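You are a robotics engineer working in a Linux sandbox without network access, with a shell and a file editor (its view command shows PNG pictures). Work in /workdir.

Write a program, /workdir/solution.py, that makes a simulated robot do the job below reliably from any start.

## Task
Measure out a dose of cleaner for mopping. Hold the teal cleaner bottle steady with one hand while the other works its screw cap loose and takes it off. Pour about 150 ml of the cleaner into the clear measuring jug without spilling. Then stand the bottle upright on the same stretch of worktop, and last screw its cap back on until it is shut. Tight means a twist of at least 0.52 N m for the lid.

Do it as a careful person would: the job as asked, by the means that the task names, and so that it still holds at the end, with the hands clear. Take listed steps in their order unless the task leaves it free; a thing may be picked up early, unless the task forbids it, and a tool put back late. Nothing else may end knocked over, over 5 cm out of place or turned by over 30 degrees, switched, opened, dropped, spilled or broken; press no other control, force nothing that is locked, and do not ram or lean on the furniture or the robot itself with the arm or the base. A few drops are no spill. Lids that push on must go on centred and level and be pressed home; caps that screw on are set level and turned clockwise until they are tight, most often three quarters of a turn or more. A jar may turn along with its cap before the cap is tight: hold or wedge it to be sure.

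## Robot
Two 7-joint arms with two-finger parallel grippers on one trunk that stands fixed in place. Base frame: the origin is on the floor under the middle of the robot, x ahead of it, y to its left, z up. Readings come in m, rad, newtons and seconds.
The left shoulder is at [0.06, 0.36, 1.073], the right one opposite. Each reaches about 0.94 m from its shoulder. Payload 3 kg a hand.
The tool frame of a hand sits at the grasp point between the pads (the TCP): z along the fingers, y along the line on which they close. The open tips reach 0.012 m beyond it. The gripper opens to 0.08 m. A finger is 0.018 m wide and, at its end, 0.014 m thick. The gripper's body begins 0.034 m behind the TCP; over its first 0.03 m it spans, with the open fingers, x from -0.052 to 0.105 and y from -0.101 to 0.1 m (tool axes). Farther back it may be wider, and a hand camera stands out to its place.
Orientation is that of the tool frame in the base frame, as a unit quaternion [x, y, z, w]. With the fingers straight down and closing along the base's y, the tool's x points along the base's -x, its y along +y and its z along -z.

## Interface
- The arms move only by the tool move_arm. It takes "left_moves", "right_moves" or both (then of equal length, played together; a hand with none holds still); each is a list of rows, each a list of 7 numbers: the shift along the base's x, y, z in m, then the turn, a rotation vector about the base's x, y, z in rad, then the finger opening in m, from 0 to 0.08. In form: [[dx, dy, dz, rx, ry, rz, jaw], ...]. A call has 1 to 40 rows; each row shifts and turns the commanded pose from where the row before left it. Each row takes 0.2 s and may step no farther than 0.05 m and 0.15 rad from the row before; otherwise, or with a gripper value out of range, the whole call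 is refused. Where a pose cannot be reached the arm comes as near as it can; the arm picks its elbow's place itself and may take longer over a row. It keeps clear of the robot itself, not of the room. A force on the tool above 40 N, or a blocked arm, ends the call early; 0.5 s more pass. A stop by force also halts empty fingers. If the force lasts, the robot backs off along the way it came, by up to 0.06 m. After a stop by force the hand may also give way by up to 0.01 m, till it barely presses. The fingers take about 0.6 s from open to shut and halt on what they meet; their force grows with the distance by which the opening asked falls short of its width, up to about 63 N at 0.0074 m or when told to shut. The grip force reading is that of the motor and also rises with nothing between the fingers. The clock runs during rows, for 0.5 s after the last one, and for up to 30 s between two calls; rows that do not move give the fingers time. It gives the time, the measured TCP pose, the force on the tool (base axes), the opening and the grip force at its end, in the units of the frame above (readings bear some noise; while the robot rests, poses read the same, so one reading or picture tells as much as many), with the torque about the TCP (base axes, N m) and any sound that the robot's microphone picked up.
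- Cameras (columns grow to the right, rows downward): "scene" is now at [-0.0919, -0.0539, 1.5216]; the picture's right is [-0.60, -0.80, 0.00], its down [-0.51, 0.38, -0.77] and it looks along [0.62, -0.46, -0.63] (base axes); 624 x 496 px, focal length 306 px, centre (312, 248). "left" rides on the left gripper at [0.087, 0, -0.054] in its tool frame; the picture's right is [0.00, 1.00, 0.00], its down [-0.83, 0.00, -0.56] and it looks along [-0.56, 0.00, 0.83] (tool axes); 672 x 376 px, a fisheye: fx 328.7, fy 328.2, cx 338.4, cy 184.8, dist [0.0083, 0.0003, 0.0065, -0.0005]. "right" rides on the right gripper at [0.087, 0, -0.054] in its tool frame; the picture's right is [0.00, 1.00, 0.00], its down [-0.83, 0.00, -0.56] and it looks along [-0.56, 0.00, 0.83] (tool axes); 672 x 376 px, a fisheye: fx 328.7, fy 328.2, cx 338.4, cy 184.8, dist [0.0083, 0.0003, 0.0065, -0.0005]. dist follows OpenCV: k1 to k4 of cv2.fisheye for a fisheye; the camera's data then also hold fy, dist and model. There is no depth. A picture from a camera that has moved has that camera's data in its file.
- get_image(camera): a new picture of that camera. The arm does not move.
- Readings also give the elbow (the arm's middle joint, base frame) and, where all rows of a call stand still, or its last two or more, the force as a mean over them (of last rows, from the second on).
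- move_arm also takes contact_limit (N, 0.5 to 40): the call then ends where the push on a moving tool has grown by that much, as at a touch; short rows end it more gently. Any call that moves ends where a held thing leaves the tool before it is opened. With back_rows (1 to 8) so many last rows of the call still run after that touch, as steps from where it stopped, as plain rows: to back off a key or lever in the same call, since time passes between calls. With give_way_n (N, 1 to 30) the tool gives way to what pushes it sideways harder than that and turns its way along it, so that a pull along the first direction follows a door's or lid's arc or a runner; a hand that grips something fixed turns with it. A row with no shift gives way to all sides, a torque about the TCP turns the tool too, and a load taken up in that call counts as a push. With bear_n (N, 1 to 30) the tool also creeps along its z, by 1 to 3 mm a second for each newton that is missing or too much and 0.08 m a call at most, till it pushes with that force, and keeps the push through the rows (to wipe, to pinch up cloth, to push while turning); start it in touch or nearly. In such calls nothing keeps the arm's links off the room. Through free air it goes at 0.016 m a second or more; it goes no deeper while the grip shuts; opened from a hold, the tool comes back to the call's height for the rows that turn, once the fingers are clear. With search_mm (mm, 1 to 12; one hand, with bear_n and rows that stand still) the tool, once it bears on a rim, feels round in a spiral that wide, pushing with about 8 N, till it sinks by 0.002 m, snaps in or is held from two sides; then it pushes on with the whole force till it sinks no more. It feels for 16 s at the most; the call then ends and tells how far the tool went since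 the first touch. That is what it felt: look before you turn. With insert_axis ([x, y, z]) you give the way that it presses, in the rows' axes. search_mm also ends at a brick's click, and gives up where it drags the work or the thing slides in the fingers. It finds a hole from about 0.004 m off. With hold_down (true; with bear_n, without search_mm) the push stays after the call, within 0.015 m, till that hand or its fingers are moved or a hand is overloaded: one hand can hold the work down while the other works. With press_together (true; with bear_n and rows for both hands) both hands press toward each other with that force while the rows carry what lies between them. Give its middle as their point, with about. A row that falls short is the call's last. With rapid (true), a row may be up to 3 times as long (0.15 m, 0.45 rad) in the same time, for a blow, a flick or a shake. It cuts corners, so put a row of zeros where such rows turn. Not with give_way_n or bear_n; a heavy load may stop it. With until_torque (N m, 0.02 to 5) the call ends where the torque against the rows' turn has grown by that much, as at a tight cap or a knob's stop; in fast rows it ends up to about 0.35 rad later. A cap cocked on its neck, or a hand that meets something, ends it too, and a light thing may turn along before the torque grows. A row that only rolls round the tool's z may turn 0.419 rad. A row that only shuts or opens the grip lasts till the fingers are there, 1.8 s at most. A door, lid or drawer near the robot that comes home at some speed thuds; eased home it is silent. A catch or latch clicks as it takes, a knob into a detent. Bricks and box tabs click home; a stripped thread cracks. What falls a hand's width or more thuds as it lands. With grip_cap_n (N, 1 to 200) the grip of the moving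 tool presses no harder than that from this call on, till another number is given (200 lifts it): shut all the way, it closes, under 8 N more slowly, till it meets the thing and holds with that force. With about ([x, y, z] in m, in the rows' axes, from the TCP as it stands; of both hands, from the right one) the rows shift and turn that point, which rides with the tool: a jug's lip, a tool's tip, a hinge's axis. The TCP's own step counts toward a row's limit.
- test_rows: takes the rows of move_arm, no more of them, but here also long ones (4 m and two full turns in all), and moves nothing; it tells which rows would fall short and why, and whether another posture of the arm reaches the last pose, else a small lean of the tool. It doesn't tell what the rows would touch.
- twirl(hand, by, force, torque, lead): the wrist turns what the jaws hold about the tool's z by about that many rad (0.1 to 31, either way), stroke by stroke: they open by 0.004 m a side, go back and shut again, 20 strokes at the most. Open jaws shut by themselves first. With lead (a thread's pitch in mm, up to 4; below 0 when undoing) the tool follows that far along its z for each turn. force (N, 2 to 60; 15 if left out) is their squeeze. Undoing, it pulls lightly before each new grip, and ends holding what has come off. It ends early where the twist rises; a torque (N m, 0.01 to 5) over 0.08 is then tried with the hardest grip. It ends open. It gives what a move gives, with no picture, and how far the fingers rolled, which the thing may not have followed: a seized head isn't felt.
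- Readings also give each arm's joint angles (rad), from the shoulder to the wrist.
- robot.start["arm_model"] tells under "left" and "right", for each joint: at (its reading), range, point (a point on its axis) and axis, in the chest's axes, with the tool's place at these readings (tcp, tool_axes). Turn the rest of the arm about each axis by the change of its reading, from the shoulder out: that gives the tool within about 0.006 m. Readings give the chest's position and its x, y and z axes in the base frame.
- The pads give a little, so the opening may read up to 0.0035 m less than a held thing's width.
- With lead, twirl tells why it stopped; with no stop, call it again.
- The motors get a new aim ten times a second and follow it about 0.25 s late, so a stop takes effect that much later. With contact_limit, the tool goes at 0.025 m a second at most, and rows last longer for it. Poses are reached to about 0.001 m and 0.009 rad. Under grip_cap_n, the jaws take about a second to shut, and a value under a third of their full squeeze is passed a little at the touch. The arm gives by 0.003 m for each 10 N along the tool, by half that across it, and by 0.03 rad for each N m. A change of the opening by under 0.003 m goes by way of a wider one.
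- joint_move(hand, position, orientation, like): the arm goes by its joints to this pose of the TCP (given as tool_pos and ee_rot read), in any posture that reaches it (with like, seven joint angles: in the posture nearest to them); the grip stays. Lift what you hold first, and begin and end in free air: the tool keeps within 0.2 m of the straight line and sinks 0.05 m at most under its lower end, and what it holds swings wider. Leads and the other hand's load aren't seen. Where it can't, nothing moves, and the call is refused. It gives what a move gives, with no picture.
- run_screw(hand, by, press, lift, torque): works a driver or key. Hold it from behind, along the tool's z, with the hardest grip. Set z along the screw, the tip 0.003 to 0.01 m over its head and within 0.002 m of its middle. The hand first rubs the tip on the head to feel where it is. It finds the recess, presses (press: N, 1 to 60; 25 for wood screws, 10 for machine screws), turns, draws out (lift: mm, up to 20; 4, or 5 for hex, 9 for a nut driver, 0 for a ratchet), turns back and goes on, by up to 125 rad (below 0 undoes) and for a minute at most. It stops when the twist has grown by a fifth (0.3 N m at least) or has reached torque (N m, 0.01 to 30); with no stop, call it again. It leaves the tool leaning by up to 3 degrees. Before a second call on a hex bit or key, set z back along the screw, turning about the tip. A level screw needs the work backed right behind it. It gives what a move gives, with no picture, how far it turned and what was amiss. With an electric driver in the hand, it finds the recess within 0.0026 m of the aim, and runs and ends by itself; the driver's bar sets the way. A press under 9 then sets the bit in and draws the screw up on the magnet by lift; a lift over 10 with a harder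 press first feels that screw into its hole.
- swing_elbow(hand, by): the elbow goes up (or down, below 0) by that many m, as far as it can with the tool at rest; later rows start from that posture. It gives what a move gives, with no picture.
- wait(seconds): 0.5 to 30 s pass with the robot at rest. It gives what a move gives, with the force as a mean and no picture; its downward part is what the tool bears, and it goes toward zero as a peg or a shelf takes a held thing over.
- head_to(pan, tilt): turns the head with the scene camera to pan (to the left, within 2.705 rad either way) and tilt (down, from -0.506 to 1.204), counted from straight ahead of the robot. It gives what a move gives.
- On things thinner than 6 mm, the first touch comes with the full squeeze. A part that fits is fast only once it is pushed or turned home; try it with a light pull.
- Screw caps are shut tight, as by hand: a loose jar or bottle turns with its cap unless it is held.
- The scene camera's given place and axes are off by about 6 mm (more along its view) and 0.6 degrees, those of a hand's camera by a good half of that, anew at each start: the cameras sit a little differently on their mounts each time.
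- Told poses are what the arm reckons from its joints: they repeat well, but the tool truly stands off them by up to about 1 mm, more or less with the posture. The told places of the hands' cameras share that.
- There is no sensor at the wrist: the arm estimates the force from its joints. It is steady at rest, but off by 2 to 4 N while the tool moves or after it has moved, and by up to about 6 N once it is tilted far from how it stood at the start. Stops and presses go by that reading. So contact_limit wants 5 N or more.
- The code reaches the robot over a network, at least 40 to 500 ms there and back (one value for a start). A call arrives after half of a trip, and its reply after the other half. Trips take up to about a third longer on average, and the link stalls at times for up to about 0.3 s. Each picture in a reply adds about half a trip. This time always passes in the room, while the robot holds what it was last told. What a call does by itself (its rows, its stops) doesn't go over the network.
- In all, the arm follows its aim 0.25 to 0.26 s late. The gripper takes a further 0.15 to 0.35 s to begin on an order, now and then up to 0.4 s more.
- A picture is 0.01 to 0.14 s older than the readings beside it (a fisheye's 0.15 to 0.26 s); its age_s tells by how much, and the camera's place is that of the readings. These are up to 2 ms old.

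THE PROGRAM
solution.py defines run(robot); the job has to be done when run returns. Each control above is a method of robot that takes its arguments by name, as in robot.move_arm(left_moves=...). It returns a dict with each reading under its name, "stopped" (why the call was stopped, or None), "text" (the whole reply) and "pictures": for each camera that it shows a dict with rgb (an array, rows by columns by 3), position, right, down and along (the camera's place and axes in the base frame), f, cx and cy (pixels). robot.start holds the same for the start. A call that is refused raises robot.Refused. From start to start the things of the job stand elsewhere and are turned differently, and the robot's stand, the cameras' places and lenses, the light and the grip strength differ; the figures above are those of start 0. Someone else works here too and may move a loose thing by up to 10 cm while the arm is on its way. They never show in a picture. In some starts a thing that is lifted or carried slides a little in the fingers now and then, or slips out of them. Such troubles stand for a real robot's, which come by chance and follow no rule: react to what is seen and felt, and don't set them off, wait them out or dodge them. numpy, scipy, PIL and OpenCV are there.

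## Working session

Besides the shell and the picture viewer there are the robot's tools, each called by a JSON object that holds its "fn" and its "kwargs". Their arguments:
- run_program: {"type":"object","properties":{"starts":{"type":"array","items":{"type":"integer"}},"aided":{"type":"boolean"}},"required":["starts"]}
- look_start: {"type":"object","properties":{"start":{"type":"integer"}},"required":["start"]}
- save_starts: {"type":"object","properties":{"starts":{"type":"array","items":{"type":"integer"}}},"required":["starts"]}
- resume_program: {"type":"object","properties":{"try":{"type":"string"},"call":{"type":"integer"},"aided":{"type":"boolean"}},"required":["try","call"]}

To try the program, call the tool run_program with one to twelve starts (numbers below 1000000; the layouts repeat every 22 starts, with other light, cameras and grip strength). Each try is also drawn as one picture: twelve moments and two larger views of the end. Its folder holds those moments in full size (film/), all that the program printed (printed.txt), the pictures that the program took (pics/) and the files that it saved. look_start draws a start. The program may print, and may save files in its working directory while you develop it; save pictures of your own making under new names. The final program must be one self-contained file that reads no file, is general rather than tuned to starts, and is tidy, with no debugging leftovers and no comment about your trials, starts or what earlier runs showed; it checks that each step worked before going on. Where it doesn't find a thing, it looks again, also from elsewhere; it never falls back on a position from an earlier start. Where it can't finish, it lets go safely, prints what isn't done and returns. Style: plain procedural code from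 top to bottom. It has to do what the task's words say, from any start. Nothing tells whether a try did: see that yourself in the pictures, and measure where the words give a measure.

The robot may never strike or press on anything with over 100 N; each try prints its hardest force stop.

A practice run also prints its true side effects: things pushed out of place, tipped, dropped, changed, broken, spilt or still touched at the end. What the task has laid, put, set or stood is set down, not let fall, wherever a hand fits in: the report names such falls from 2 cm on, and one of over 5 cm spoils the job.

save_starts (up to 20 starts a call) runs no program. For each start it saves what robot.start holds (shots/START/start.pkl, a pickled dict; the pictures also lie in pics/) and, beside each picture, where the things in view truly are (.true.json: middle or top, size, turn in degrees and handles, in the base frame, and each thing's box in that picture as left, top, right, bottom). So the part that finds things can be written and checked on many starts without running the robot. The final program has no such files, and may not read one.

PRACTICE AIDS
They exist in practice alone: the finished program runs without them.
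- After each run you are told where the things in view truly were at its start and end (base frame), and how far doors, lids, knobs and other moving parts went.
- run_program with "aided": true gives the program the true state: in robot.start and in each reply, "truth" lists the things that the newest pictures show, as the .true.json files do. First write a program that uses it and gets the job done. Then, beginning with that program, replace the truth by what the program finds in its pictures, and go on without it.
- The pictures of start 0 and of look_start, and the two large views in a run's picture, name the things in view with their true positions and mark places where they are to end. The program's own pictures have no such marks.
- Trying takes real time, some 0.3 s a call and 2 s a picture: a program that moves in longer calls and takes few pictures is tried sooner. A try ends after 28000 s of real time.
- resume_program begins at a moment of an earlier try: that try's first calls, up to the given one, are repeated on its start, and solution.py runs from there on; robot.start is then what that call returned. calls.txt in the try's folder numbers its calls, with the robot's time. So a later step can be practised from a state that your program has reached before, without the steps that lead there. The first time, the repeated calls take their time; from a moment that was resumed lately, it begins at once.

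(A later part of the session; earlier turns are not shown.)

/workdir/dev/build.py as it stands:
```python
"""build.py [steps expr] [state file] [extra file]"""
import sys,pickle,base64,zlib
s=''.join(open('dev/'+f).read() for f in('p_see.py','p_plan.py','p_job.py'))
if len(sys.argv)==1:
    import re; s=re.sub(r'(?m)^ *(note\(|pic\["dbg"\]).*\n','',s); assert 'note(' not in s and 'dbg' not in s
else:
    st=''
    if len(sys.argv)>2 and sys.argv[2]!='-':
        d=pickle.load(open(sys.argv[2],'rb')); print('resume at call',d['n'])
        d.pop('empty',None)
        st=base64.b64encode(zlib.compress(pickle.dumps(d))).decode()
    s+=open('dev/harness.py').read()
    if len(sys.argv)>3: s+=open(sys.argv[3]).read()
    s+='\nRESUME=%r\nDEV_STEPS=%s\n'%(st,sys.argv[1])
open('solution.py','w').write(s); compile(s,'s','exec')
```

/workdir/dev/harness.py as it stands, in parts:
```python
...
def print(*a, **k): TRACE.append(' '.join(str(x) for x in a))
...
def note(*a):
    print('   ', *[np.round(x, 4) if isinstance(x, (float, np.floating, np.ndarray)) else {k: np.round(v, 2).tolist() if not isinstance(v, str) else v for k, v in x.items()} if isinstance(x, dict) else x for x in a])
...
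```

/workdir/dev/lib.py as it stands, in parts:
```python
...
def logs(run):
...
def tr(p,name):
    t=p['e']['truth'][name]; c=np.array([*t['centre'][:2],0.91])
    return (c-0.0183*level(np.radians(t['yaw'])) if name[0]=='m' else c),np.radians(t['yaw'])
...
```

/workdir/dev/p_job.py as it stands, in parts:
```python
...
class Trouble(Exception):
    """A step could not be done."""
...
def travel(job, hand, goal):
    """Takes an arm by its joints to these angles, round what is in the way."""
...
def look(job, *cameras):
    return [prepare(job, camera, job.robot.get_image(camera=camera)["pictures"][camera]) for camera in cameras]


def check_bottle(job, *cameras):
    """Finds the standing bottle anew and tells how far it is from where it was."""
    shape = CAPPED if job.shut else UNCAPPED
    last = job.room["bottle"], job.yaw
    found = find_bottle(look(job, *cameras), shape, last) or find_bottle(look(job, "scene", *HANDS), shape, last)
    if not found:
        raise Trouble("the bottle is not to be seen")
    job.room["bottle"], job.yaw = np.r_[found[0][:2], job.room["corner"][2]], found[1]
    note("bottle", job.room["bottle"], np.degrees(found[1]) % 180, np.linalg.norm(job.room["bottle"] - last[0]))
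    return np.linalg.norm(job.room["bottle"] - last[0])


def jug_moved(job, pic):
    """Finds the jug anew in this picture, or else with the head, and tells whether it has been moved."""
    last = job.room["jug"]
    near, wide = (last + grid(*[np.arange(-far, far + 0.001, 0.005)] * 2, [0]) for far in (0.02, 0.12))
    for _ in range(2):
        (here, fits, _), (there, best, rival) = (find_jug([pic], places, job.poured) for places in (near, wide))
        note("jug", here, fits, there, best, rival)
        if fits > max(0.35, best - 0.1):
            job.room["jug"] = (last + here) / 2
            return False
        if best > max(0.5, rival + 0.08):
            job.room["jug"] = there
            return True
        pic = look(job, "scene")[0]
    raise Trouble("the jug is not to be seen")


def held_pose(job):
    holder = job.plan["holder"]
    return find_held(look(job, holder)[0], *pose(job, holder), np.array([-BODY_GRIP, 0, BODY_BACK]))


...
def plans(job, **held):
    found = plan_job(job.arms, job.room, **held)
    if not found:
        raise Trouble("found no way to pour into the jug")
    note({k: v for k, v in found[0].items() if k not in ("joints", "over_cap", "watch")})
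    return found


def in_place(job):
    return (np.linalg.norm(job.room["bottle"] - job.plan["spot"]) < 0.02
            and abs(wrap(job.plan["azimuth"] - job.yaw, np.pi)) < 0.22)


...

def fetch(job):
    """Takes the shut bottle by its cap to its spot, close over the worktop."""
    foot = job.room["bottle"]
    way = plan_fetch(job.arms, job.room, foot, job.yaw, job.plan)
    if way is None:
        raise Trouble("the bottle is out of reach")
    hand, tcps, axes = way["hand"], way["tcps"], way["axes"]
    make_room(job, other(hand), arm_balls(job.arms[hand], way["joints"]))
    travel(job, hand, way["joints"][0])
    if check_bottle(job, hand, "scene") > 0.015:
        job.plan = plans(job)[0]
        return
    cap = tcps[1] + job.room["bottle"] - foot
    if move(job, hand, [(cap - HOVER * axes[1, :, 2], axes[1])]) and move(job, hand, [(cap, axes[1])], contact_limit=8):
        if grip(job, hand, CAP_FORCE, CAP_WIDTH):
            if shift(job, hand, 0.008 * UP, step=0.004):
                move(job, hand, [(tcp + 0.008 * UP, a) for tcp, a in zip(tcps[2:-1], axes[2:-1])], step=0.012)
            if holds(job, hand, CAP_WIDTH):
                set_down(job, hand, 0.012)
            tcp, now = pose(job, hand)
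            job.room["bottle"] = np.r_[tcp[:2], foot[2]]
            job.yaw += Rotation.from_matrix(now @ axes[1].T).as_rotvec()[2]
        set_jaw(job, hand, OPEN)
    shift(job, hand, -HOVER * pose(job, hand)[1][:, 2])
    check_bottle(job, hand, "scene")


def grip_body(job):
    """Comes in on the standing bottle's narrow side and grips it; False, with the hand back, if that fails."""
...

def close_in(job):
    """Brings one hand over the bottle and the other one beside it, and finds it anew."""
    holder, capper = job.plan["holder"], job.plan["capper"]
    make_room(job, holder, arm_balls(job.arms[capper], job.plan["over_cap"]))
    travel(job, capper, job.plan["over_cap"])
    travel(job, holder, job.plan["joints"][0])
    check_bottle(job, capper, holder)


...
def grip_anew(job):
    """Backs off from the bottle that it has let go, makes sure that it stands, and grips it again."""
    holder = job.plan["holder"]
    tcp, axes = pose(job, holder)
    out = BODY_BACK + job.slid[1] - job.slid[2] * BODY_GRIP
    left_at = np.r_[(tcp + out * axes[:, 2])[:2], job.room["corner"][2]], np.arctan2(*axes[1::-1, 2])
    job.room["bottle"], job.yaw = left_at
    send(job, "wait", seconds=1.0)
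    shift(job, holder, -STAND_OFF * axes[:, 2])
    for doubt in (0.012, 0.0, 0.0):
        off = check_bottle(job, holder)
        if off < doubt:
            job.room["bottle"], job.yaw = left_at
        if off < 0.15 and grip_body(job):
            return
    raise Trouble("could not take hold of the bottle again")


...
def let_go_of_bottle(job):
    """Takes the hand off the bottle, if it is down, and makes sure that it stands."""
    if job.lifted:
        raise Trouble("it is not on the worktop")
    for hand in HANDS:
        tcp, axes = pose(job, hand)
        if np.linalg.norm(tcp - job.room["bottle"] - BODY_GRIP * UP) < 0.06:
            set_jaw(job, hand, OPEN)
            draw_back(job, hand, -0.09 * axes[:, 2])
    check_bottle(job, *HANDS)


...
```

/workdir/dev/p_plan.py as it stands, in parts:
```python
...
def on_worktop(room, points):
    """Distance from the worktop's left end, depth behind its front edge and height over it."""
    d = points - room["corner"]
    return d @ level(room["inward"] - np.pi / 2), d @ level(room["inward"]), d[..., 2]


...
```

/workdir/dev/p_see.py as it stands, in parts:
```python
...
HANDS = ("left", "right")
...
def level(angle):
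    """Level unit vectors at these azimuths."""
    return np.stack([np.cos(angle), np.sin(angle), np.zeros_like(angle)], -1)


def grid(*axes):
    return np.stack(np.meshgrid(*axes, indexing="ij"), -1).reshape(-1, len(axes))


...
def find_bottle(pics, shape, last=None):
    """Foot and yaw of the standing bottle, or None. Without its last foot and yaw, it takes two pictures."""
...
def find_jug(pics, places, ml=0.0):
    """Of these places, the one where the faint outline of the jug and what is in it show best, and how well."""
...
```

View /workdir/m0.png

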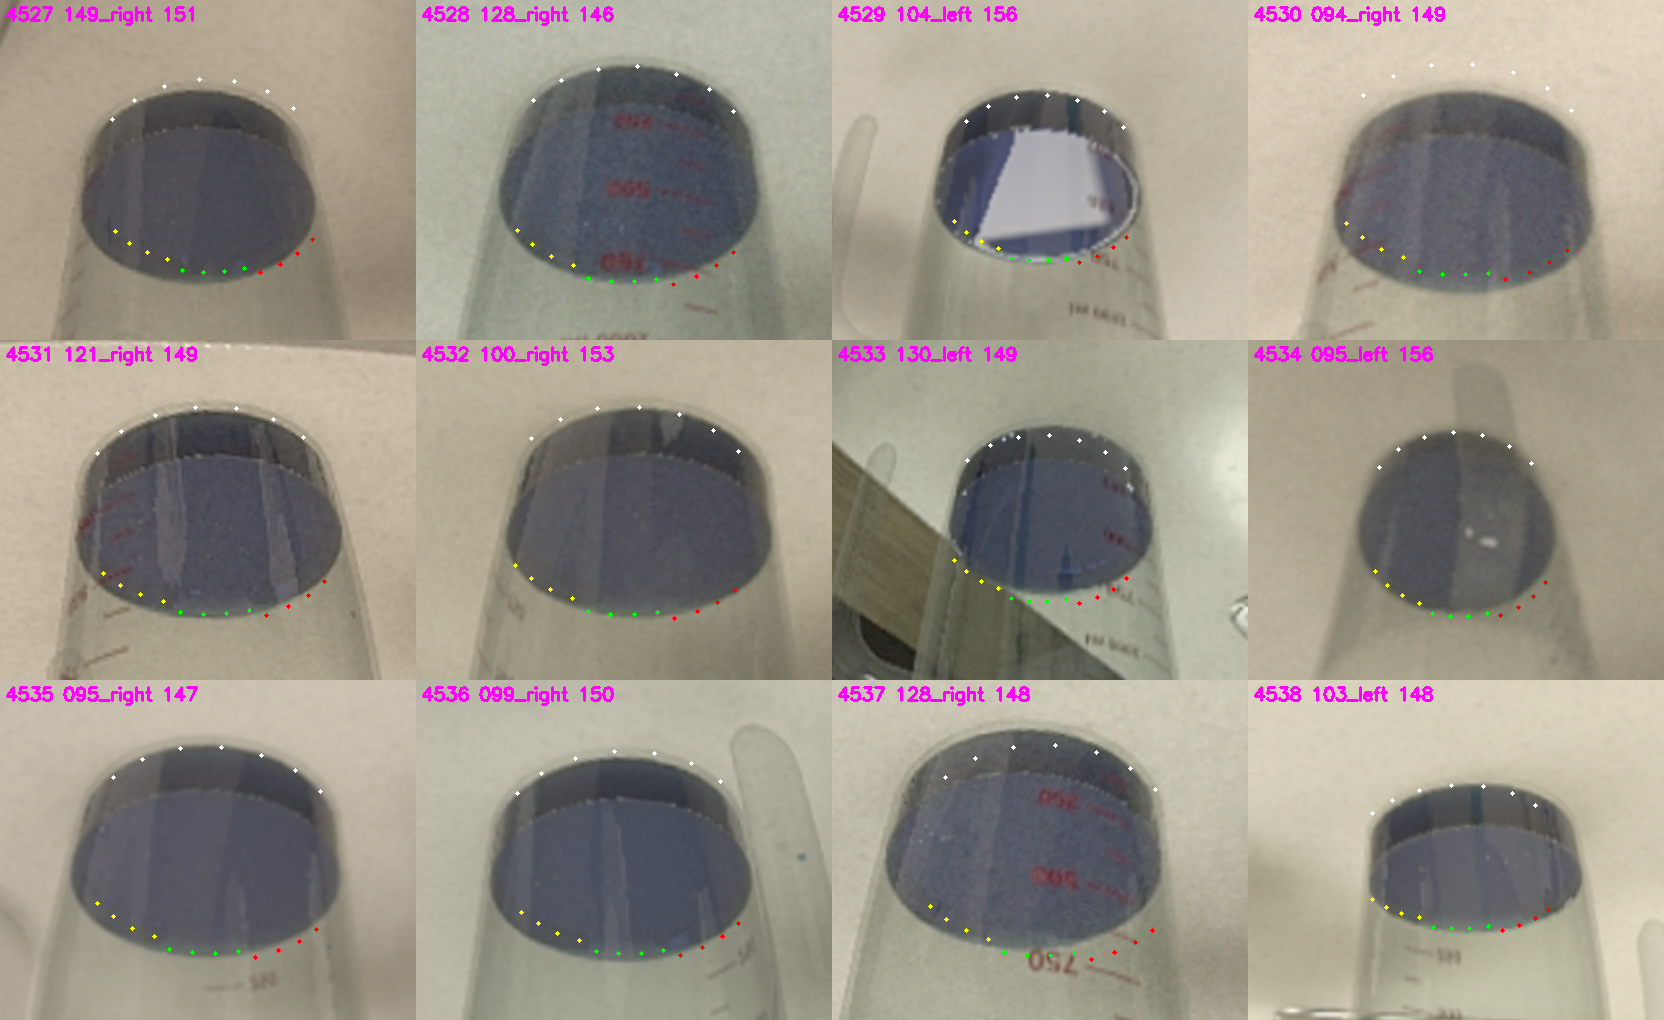

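```bash
cd /workdir && head -60 runs/030_start222/trace.txt | cut -c1-250 | grep -v " jm " | head -50; ls dev/x*.py; grep -l "room\[.jug.\] *=\|room\[.bottle.\] *=" dev/x*.py
```

```text
    survey [0.6107 0.2956 0.909 ] 1.1847 [0.5312 0.5461 0.909 ] 0.006 [ 0.7003 -0.0199  0.909 ] 0.7116 0.5556 0.8409 0.3788
=== done survey at call 0
    {'cost': 2.47, 'holder': 'right', 'capper': 'left', 'spot': [0.69, 0.22, 0.91], 'azimuth': -0.17, 'heading': -1.74, 'roll': 1.0}
#2 pic left check_bottle<fetch<take_hold 
#3 pic scene check_bottle<fetch<take_hold 
    bottle [0.6108 0.2963 0.909 ] 68.5994 0.0008
#4 move_arm fetch<take_hold t12.7 l [0.6117, 0.2967, 1.1959] F [-0.1, 1.3, 1.6] Tz 0.02 g 0.0801 
#5 move_arm fetch<take_hold t15.3 l [0.6097, 0.2962, 1.1496] F [0.3, 1.0, 2.5] Tz 0.07 g 0.0801 
#6 move_arm set_jaw<grip<fetch<take_hold t19.2 l [0.6097, 0.297, 1.1495] F [-0.9, 2.3, 1.7] Tz 0.0 g 0.0388  |l [0.609 0.297 1.15 ] y68 t0
#7 move_arm shift<fetch<take_hold t20.6 l [0.6102, 0.2962, 1.1542] F [0.5, 0.1, -9.1] Tz -0.06 g 0.0388  |c [0.609 0.296 1.038] y67 t0 |l [0.61  0.296 1.154] y67 t0
#8 move_arm fetch<take_hold t25.0 l [0.6935, 0.2178, 1.1612] F [-0.3, 0.8, -7.2] Tz -0.08 g 0.0385  |c [0.693 0.217 1.046] y-11 t0 |l [0.693 0.218 1.161] y-11 t0
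#9 move_arm shift<set_down<fetch t28.0 l [0.693, 0.2174, 1.1499] F [0.7, 0.6, -5.4] Tz -0.05 g 0.0385  |c [0.692 0.217 1.034] y-11 t0 |l [0.693 0.217 1.15 ] y-11 t0
#10 move_arm set_jaw<fetch<take_hold t29.9 l [0.6931, 0.2172, 1.1497] F [0.8, 0.1, 2.7] Tz -0.02 g 0.0794  |c [0.692 0.216 1.034] y-11 t0 |l [0.692 0.216 1.149] y-11 t0
#11 move_arm shift<fetch<take_hold t31.3 l [0.6929, 0.2178, 1.1947] F [-0.7, -0.3, 1.1] Tz -0.01 g 0.0794 
#12 pic left check_bottle<fetch<take_hold 
#13 pic scene check_bottle<fetch<take_hold 
    bottle [0.6932 0.216  0.909 ] 172.1632 0.0014
#21 pic left check_bottle<take_hold 
#22 pic right check_bottle<take_hold 
    bottle [0.6933 0.2163 0.909 ] 170.79 0.0004
#23 move_arm grip_body<take_hold t46.5 r [0.6063, 0.2308, 1.0138] F [-3.6, -1.0, 0.8] Tz -0.03 g 0.0801 
#24 move_arm grip_body<take_hold t50.1 r [0.6761, 0.2185, 1.0141] F [-4.0, -0.4, 1.4] Tz -0.12 g 0.0801 
#25 move_arm set_jaw<grip<grip_body<take_hold t51.8 r [0.6761, 0.2189, 1.0143] F [-3.8, -0.3, 1.2] Tz -0.12 g 0.0598 
#26 pic right held_pose<grip_body<take_hold 
=== done take_hold at call 26
#27 move_arm take_cap_off t54.5 l [0.6932, 0.2158, 1.1957] F [-0.1, 0.2, 1.8] Tz 0.13 g 0.0794 
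#28 pic left take_cap_off 
#29 move_arm take_cap_off t57.9 l [0.6937, 0.217, 1.1948] F [-0.3, 0.1, 1.5] Tz -0.06 g 0.0794 
#30 pic left take_cap_off 
    top [0.6929 0.2166 0.9089]
#31 move_arm take_cap_off t60.2 l [0.6928, 0.2161, 1.1946] F [0.0, 0.6, 1.1] Tz 0.02 g 0.0794 
#32 move_arm take_cap_off t62.8 l [0.6929, 0.2168, 1.1502] F [-0.5, 0.0, 1.1] Tz 0.07 g 0.0794 
#33 move_arm set_jaw<unscrew<take_cap_off t63.6 l [0.6929, 0.2168, 1.1501] F [0.1, 0.6, 0.9] Tz 0.06 g 0.0794 
#34 twirl unscrew<take_cap_off t104.3 l [0.693, 0.2169, 1.1623] F [0.3, 0.2, 0.7] Tz 0.12 g 0.0388 ('stopped', 'it has come off its thread and is still held') ('fingers rolled', '-8.901') ('strokes', '4')  |c [0.693 0.217 1.034] y-9 t0 |l [0.693 0.21
#35 move_arm set_jaw<grip<unscrew<take_cap_off t105.6 l [0.693, 0.2169, 1.1623] F [0.0, -0.2, -0.1] Tz 0.12 g 0.0388 
#36 move_arm shift<unscrew<take_cap_off t108.2 l [0.6921, 0.2177, 1.2065] F [0.0, 0.1, 0.0] Tz -0.05 g 0.0388  |l [0.692 0.219 1.202] y-30 t1
#37 pic left look_at_neck<unscrew<take_cap_off 
    neck [0.694 0.217 0.909] (np.float64(0.751412429378531), array([ 0.0006, -0.0009,  0.005 , -0.0067]))
=== done take_cap_off at call 37
    {'cost': 2.49, 'holder': 'right', 'capper': 'left', 'spot': [0.69, 0.22, 0.91], 'azimuth': -0.15, 'heading': -1.74, 'roll': 1.0}
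#40 pic left prepare_pour<measure_out  |l [ 0.543 -0.118  1.241] y-129 t26
    jug [ 0.6966 -0.0156  0.909 ] 0.958 0.958 0.0057
#41 test every row is in reach
#42 move_arm carry<carry_to_jug<measure_out t115.2 r [0.6925, 0.2057, 1.0336] F [-3.7, -1.1, -8.3] Tz 0.0 g 0.0598  |c [0.709 0.203 1.054] y-10 t1 |l [ 0.543 -0.118  1.24 ] y-129 t26
#43 pic right held_pose<slid_badly<carry_to_jug<measure_out 
    slid [ 0.033   0.0305 -0.0194]
#44 move_arm carry<stand_bottle<measure_out t116.3 r [0.6923, 0.2058, 1.0336] F [-3.9, -0.9, -8.4] Tz -0.02 g 0.0598 
#45 pic right held_pose<slid_badly<stand_bottle<measure_out 
    slid [ 0.033   0.0305 -0.0158]
#46 move_arm carry<stand_bottle<measure_out t118.2 r [0.6749, 0.2196, 1.0342] F [-3.0, -1.6, -7.2] Tz 0.04 g 0.0598  |c [0.691 0.217 1.055] y-9 t0
dev/x1.py
dev/x10.py
dev/x11.py
dev/x12.py
dev/x2.py
dev/x20.py
dev/x3.py
dev/x4.py
dev/x5.py
dev/x6.py
dev/x7.py
dev/x8.py
dev/x9.py
```

```bash
cd /workdir && cat dev/lib.py | head -40; cat dev/j4.py | head -40
```

```text
import sys,time,pickle,glob; sys.path.insert(0,'.')
exec(''.join(open('/workdir/dev/'+f).read() for f in('p_see.py','p_plan.py','p_job.py')).replace('    return best[3]\n','    pic["dbg"] = best[:3], best[3]; return best[3]\n'))
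from PIL import Image
np.set_printoptions(precision=4,suppress=True,linewidth=200)
def logs(run):
    L=pickle.load(open(glob.glob(f'/workdir/runs/{run}*/log.pkl')[0],'rb')); out={}
    for e in L:
        p=develop(dict(e['pic'],rgb=cv2.imdecode(e['png'],1))); c=e['cam']
        if c in HANDS:
            tcp=np.array(e['read'][c+'_tool_pos']); R=Rotation.from_quat(e['read'][c+'_ee_rot']).as_matrix()
            p['position']=p['position']+R@e['mounts'][c]; p['tool']=tcp,R
            if e['cap_in']==c: p['cap']=tcp,R
        p['e']=e; out[e['n']]=p
    return out
def tr(p,name):
    t=p['e']['truth'][name]; c=np.array([*t['centre'][:2],0.91])
    return (c-0.0183*level(np.radians(t['yaw'])) if name[0]=='m' else c),np.radians(t['yaw'])
def show(p,pts=(),box=None,sc=3,mask=None):
    im=p['rgb'].copy()
    if mask is not None: im[mask>0]=im[mask>0]*0.5+np.array([120,0,0])
    x0,y0,x1,y1=box or (0,0,im.shape[1],im.shape[0])
    im=cv2.resize(im[y0:y1,x0:x1],None,fx=sc,fy=sc,interpolation=cv2.INTER_CUBIC)
    for P,col in zip(pts,[(255,0,0),(0,200,0),(255,255,0),(255,0,255),(0,255,255)]*9):
        for u in (project(p,P) if P.shape[-1]==3 else P).reshape(-1,2):
            cv2.circle(im,(int(((u[0]-x0+.5)*sc-.5)*16),int(((u[1]-y0+.5)*sc-.5)*16)),16,col,-1,cv2.LINE_AA,4)
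    return im
def save(ims,cols=9):
    h=max(i.shape[0] for i in ims); w=max(i.shape[1] for i in ims)
    ims=[np.pad(i,((0,h-i.shape[0]),(0,w-i.shape[1]),(0,0))) for i in ims]; cols=min(cols,len(ims))
    ims+= [0*ims[0]]*(-len(ims)%cols)
    Image.fromarray(np.vstack([np.hstack(ims[k:k+cols]) for k in range(0,len(ims),cols)])).save('/workdir/m0.png')
def near_edge(p):
    """independent depth: bright line / step at the near edge of the surface, over the front edge of the floor"""
    f,d=p['dbg']; e=p['position']-f; ring=level(np.arctan2(e[1],e[0])+np.linspace(-0.7,0.7,60))
    hs=np.arange(-0.004,d+0.006,0.0001)
    pts=f+(LIQUID_RADIUS+FLARE*hs[:,None,None])*ring+hs[:,None,None]*UP
    prof=np.nanmean(sample(p,p['colour'].mean(-1),pts),1); g=np.gradient(prof)
    h0=hs[np.argmin(np.where(hs<0.004,g,9))]; w=(np.abs(hs-d)<0.005)&(hs>0.004)
    if not w.any(): return 0,0
    h1=hs[np.argmax(np.where(w,g,-9))]; h2=hs[np.argmax(np.where(w&(hs<h1+0.002),prof,-9))]
exec(open('/workdir/dev/lib.py').read())
rng=np.random.default_rng(0); R=[]
for run in sorted(sum([glob.glob(f'runs/{r}*/log.pkl') for r in sys.argv[1:]],[])):
    name=run.split('/')[1]; L=logs(name); first=None; o=name; ml=0; true=None
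    for n,p in L.items():
        w=p['e']['who']
        if 'measuring jug' in p['e']['truth'] and true is None: true=tr(p,'measuring jug')[0]
        if w.startswith(('prepare_pour','carry_to_jug','pour<')) and p['e']['cam']!='scene':
            if first is None:
                sv=p['e']['room']['jug']
                first,s,_=find_jug([p],sv+grid(*[np.arange(-0.02,0.021,0.005)]*2,[0]),ml)
                o+=' survey %.0f watch %.0f dz %.1f|'%(1000*np.linalg.norm((sv-true)[:2]),1000*np.linalg.norm((first-true)[:2]),1000*(sv[2]-0.91))
            near,wide=(first+grid(*[np.arange(-far,far+0.001,0.005)]*2,[0]) for far in (0.01,0.12))
            here=find_jug([p],near,ml)[1]; j,best,rival=find_jug([p],wide,ml)
            fake=[find_jug([p],near+rng.uniform(0.035,0.1)*level(rng.uniform(0,6.3)),ml)[1] for _ in range(6)]
            if w[1]=="o": ml=find_liquid(p,first)
            R.append((w[1],ml,here,best,rival,max(fake),np.linalg.norm(j-first),name,n))
            o+=' %s%d/%d/%d'%(w[1],100*here,100*rival,100*max(fake))+('!%d'%(100*best) if np.linalg.norm(j-first)>0.02 else '')
    print(o[:260],flush=True)
pickle.dump(R,open('/tmp/j4.pkl','wb'))
```

```bash
cd /workdir && cat > dev/j6.py <<'E'
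exec(open('/workdir/dev/lib.py').read())
rng=np.random.default_rng(0)
def spot(pics,last):
    near, wide = (last + grid(*[np.arange(-far, far + 0.001, 0.005)] * 2, [0]) for far in (0.02, 0.12))
    (here, fits, _), (there, best, rival) = (find_jug(pics, places, 0) for places in (near, wide))
    return (False if fits > max(0.35, best - 0.1) else True if best > max(0.5, rival + 0.08) else None),there,fits,best,rival
tot={}
for run in sorted(sum([glob.glob(f'runs/{r}*/log.pkl') for r in sys.argv[1:]],[])):
    name=run.split('/')[1]; L=logs(name); o=name; true=None
    for p in L.values():
        if 'measuring jug' in p['e']['truth']: true=tr(p,'measuring jug')[0]; break
    K=list(L); k=0
    for a,b in zip(K,K[1:]):
        w=L[a]['e']['who']
        if b==a+1 and w.startswith('check_bottle') and 'take_hold' in w and L[b]['e']['who']==w:
            k+=1
            for tag,pics in (('both',[L[a],L[b]]),('second',[L[b]])):
                last=L[a]['e']['room']['jug']; t=time.time()
                r=spot(pics,last); t=time.time()-t
                fk=[spot(pics,last+rng.uniform(0.04,0.1)*level(rng.uniform(0,6.3))) for _ in range(3)]
                good=sum(f[0] is True and np.linalg.norm((f[1]-true)[:2])<0.015 for f in fk); bad=sum(f[0] is True and np.linalg.norm((f[1]-true)[:2])>=0.015 for f in fk)
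                o+=' |%s%d %s %d/%d/%d d%d b%d'%(tag[0],k,str(r[0])[0],100*r[2],100*r[3],100*r[4],good,bad)
                T=tot.setdefault((tag,k),np.zeros(5)); T+=[1,r[0] is True,r[0] is None,good/3,bad/3]
    print(o,flush=True)
for k,v in tot.items(): print(k,'n, false alarm, unsure, detected, wrong',v)
print(t)
E
timeout 550 python3 dev/j6.py 030 037
```

```text
030_start207 |b1 F 83/83/19 d3 b0 |s1 F 98/98/45 d3 b0 |b2 F 83/83/22 d3 b0 |s2 F 99/99/44 d3 b0 |b3 F 46/46/27 d0 b0 |s3 F 73/73/40 d0 b3
030_start212 |b1 F 73/73/36 d0 b3 |s1 F 99/99/32 d0 b2 |b2 F 49/49/16 d0 b0 |s2 F 98/98/28 d0 b3 |b3 N 30/30/12 d0 b0 |s3 F 61/61/25 d3 b0
030_start213 |b1 F 54/54/37 d2 b0 |s1 F 64/64/57 d0 b2 |b2 F 47/47/31 d0 b0 |s2 F 66/66/48 d2 b1 |b3 F 41/41/19 d0 b0 |s3 F 66/66/34 d3 b0
030_start214 |b1 F 82/82/43 d3 b0 |s1 F 93/93/68 d0 b3 |b2 F 70/70/30 d3 b0 |s2 F 65/65/59 d2 b1 |b3 F 89/89/26 d3 b0 |s3 F 97/97/37 d3 b0
030_start215 |b1 F 67/67/37 d3 b0 |s1 F 92/92/43 d2 b0 |b2 F 65/65/46 d3 b0 |s2 F 91/91/43 d3 b0 |b3 F 69/69/28 d3 b0 |s3 F 91/91/30 d0 b3
030_start216 |b1 F 66/66/30 d3 b0 |s1 F 95/95/58 d0 b2 |b2 F 89/89/32 d3 b0 |s2 F 95/95/56 d0 b3 |b3 F 55/55/22 d3 b0 |s3 F 73/73/31 d3 b0
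030_start217 |b1 F 83/83/33 d3 b0 |s1 F 99/100/68 d0 b2 |b2 F 67/67/36 d2 b0 |s2 F 99/99/62 d0 b3 |b3 N 31/34/31 d0 b0 |s3 T 43/61/42 d0 b3
030_start218 |b1 F 81/81/29 d3 b0 |s1 F 99/99/53 d3 b0 |b2 F 74/74/32 d3 b0 |s2 F 97/97/50 d3 b0 |b3 F 65/65/23 d3 b0 |s3 F 87/87/30 d3 b0
030_start219 |b1 F 67/67/34 d3 b0 |s1 F 100/100/46 d2 b0 |b2 F 86/86/30 d3 b0 |s2 F 100/100/35 d3 b0 |b3 N 31/31/13 d0 b0 |s3 F 62/62/27 d3 b0
030_start220 |b1 F 64/64/35 d3 b0 |s1 F 98/98/50 d3 b0 |b2 F 48/48/22 d0 b0 |s2 F 96/96/45 d3 b0 |b3 N 27/27/15 d0 b0 |s3 F 55/55/30 d3 b0
030_start221 |b1 F 73/73/32 d3 b0 |s1 F 98/98/41 d3 b0 |b2 F 58/58/26 d3 b0 |s2 F 98/98/40 d3 b0 |b3 F 60/60/23 d3 b0 |s3 F 76/76/39 d3 b0 |b4 F 56/56/24 d3 b0 |s4 F 76/76/39 d3 b0
030_start222 |b1 F 77/77/26 d3 b0 |s1 F 97/97/49 d0 b3 |b2 F 60/60/27 d3 b0 |s2 F 97/97/49 d0 b3 |b3 F 59/59/27 d3 b0 |s3 F 76/76/30 d3 b0
037_start301 |b1 F 54/54/40 d3 b0 |s1 F 68/66/58 d0 b2 |b2 F 46/46/34 d0 b0 |s2 F 65/65/51 d0 b3 |b3 F 41/41/22 d0 b0 |s3 F 73/73/35 d3 b0
037_start302 |b1 F 66/66/34 d3 b0 |s1 F 88/88/56 d0 b3 |b2 F 68/68/31 d3 b0 |s2 F 82/82/56 d0 b3 |b3 F 92/92/29 d3 b0 |s3 F 97/97/34 d3 b0
037_start303 |b1 F 68/68/39 d3 b0 |s1 F 95/95/44 d2 b0 |b2 F 64/64/39 d3 b0 |s2 F 95/95/47 d3 b0 |b3 F 69/69/20 d3 b0 |s3 F 95/95/34 d3 b0
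037_start304 |b1 F 77/77/26 d3 b0 |s1 F 99/99/52 d3 b0 |b2 F 86/86/29 d3 b0 |s2 F 99/99/48 d3 b0 |b3 F 35/35/18 d0 b0 |s3 F 66/66/37 d3 b0
037_start305 |b1 F 77/77/31 d3 b0 |s1 F 98/99/63 d0 b3 |b2 F 69/69/31 d3 b0 |s2 F 98/98/63 d0 b3 |b3 F 42/42/30 d0 b0 |s3 T 49/61/45 d0 b1
037_start306 |b1 F 81/81/34 d3 b0 |s1 F 100/100/48 d3 b0 |b2 F 82/82/32 d3 b0 |s2 F 98/98/46 d3 b0 |b3 F 53/53/24 d3 b0 |s3 F 60/60/30 d3 b0
037_start307 |b1 F 67/67/24 d3 b0 |s1 F 100/100/37 d3 b0 |b2 F 88/88/25 d3 b0 |s2 F 100/100/39 d3 b0 |b3 N 29/29/14 d0 b0 |s3 F 59/59/29 d3 b0
037_start308 |b1 F 68/68/23 d3 b0 |s1 F 96/96/41 d3 b0 |b2 F 48/48/18 d0 b0 |s2 F 97/97/36 d3 b0 |b3 N 27/27/16 d0 b0 |s3 F 55/55/33 d3 b0
037_start309 |b1 F 75/75/31 d3 b0 |s1 F 99/99/41 d3 b0 |b2 F 71/71/30 d3 b0 |s2 F 100/100/40 d3 b0 |b3 F 55/55/27 d3 b0 |s3 F 75/75/47 d3 b0
037_start310 |b1 F 76/76/30 d3 b0 |s1 F 96/96/54 d0 b3 |b2 F 66/66/30 d3 b0 |s2 F 96/96/54 d0 b3 |b3 F 66/66/25 d3 b0 |s3 F 65/65/29 d3 b0
037_start311 |b1 F 82/82/44 d3 b0 |s1 F 86/87/62 d0 b3 |b2 F 64/64/39 d3 b0 |s2 F 88/88/52 d0 b3 |b3 F 67/67/31 d3 b0 |s3 F 78/78/45 d3 b0
037_start312 |b1 F 65/65/34 d3 b0 |s1 F 83/83/52 d3 b0 |b2 F 54/54/25 d2 b0 |s2 F 83/83/49 d3 b0 |b3 N 34/34/17 d0 b0 |s3 F 69/69/35 d3 b0
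('both', 1) n, false alarm, unsure, detected, wrong [24.      0.      0.     22.6667  1.    ]
('second', 1) n, false alarm, unsure, detected, wrong [24.      0.      0.     12.      9.3333]
('both', 2) n, false alarm, unsure, detected, wrong [24.      0.      0.     18.3333  0.    ]
('second', 2) n, false alarm, unsure, detected, wrong [24.      0.      0.     14.3333  9.6667]
('both', 3) n, false alarm, unsure, detected, wrong [24.  0.  7. 12.  0.]
('second', 3) n, false alarm, unsure, detected, wrong [24.      2.      0.     20.      3.3333]
('both', 4) n, false alarm, unsure, detected, wrong [1. 0. 0. 1. 0.]
('second', 4) n, false alarm, unsure, detected, wrong [1. 0. 0. 1. 0.]
0.03189444541931152
```

```bash
cd /workdir && cp dev/p_job.py dev/p_job_v6.py && python3 - <<'E'
def rep(p,pairs):
    s=open(p).read()
    for a,b in pairs:
        assert s.count(a)==1,(p,a)
        s=s.replace(a,b)
    open(p,'w').write(s)
s=open('dev/p_job.py').read()
old=s[s.index('def jug_moved(job, pic):'):s.index('def held_pose(job):')]
new='''def jug_seen(job, pics):
    """The jug's place in these pictures and whether it has been moved there; None if they leave it in doubt."""
    last = job.room["jug"]
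    near, wide = (last + grid(*[np.arange(-far, far + 0.001, 0.005)] * 2, [0]) for far in (0.02, 0.12))
    (here, fits, _), (there, best, rival) = (find_jug(pics, places, job.poured) for places in (near, wide))
    note("jug", here, fits, there, best, rival)
    if fits > max(0.35, best - 0.1):
        return (last + here) / 2, False
    return (there, True) if best > max(0.5, rival + 0.08) else None


def jug_moved(job, pic):
    """Finds the jug anew in this picture, or else with the head, and tells whether it has been moved."""
    found = jug_seen(job, [pic]) or jug_seen(job, look(job, "scene"))
    if not found:
        raise Trouble("the jug is not to be seen")
    job.room["jug"], moved = found
    return moved


def things_moved(job, *cameras):
    """Finds the standing bottle anew and tells whether it, or the jug if that shows, has been moved."""
    pics = look(job, *cameras)
    place, moved = jug_seen(job, pics) or (None, False)
    if moved:
        job.room["jug"] = place
    return check_bottle(job, pics) > 0.015 or moved


'''
rep('dev/p_job.py',[(old,new),
('def check_bottle(job, *cameras):','def check_bottle(job, pics):'),
('find_bottle(look(job, *cameras), shape, last) or','find_bottle(pics, shape, last) or'),
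('''    if check_bottle(job, hand, "scene") > 0.015:
        job.plan = plans(job)[0]
        return
''','''    if things_moved(job, hand, "scene"):
        job.plan = plans(job)[0]
        return
'''),
('''    check_bottle(job, hand, "scene")
''','''    check_bottle(job, look(job, hand, "scene"))
'''),
('''    """Brings one hand over the bottle and the other one beside it, and finds it anew."""''','''    """Brings one hand over the bottle and the other one beside it; False if something is moved meanwhile."""'''),
('''    travel(job, holder, job.plan["joints"][0])
    check_bottle(job, capper, holder)
''','''    if things_moved(job, capper, "scene"):
        return False
    travel(job, holder, job.plan["joints"][0])
    return not things_moved(job, capper, holder)
'''),
('''            fetch(job)
            continue
        close_in(job)
        if in_place(job) and grip_body(job):
            return
''','''            fetch(job)
        elif not close_in(job):
            job.plan = plans(job)[0]
        elif in_place(job) and grip_body(job):
            return
'''),
('off = check_bottle(job, holder)','off = check_bottle(job, look(job, holder))'),
('''        close_in(job)
        if grip_body(job):
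            job.cap_joints''','''        if close_in(job) and grip_body(job):
            job.cap_joints'''),
('    check_bottle(job, *HANDS)\n','    check_bottle(job, look(job, *HANDS))\n')])
E
grep -n "check_bottle\|close_in\|things_moved" dev/p_job.py
cat > dev/x21.py <<'E'

# stale beliefs: as if someone had moved a thing
real_survey, real_fetch, real_cap_off = survey, fetch, take_cap_off
def fake(job, name):
    room = job.room; rng = np.random.default_rng(int(1e6 * abs(job.robot.start["left_tool_pos"][0])) + SEED)
    for _ in range(500):
        p = room[name] + rng.uniform(0.07, 0.1) * level(rng.uniform(0, 6.3))
        along, depth, _ = on_worktop(room, p)
        o = room["jug" if name == "bottle" else "bottle"]
        if 0.07 < along < 0.69 and 0.06 < depth < 0.3 and np.linalg.norm(p - o) > 0.19: break
    print('FAKE', name, room[name], '->', p); room[name] = p
    if name == "bottle": job.yaw += rng.uniform(-0.5, 0.5)
def mode(job):
    t = [t for t in job.robot.start["truth"] if t["name"] == "measuring jug"][0]["centre"]
    return min(MODES, key=lambda m: np.hypot(m[0] - t[0], m[1] - t[1]))[2]
def survey(job):
    real_survey(job); job.faked = False
    if 'b' in mode(job): fake(job, "bottle")
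    if 'j' in mode(job): fake(job, "jug")
def fetch(job):
    if 's' in mode(job) and not job.faked and np.linalg.norm(job.plan["spot"] - job.room["bottle"]) < 0.105:
        print('FAKE at spot', job.room["bottle"], '->', job.plan["spot"])
        job.faked = True; job.room["bottle"], job.yaw = job.plan["spot"].copy(), job.plan["azimuth"]
    else: real_fetch(job)
def take_cap_off(job):
    real_cap_off(job)
    if 'l' in mode(job) and not job.faked: job.faked = True; fake(job, "jug")
SEED = 1
MODES = [(0.751, -0.083, 's'), (0.789, -0.092, 'b'), (0.624, -0.063, 's'), (0.654, -0.173, 'j'), (0.649, -0.077, 'l'), (0.722, -0.107, 'b'),
         (0.66, -0.18, 'l'), (0.684, -0.223, 'j'), (0.679, -0.073, 's'), (0.603, -0.157, 'bj'), (0.727, -0.209, 'l'), (0.885, -0.166, 'j')]
E
python3 dev/build.py None - dev/x21.py
```

```text
125:def check_bottle(job, pics):
157:def things_moved(job, *cameras):
163:    return check_bottle(job, pics) > 0.015 or moved
256:    if things_moved(job, hand, "scene"):
271:    check_bottle(job, look(job, hand, "scene"))
289:def close_in(job):
294:    if things_moved(job, capper, "scene"):
297:    return not things_moved(job, capper, holder)
306:        elif not close_in(job):
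469:        off = check_bottle(job, look(job, holder))
582:        if close_in(job) and grip_body(job):
695:    check_bottle(job, look(job, *HANDS))
```

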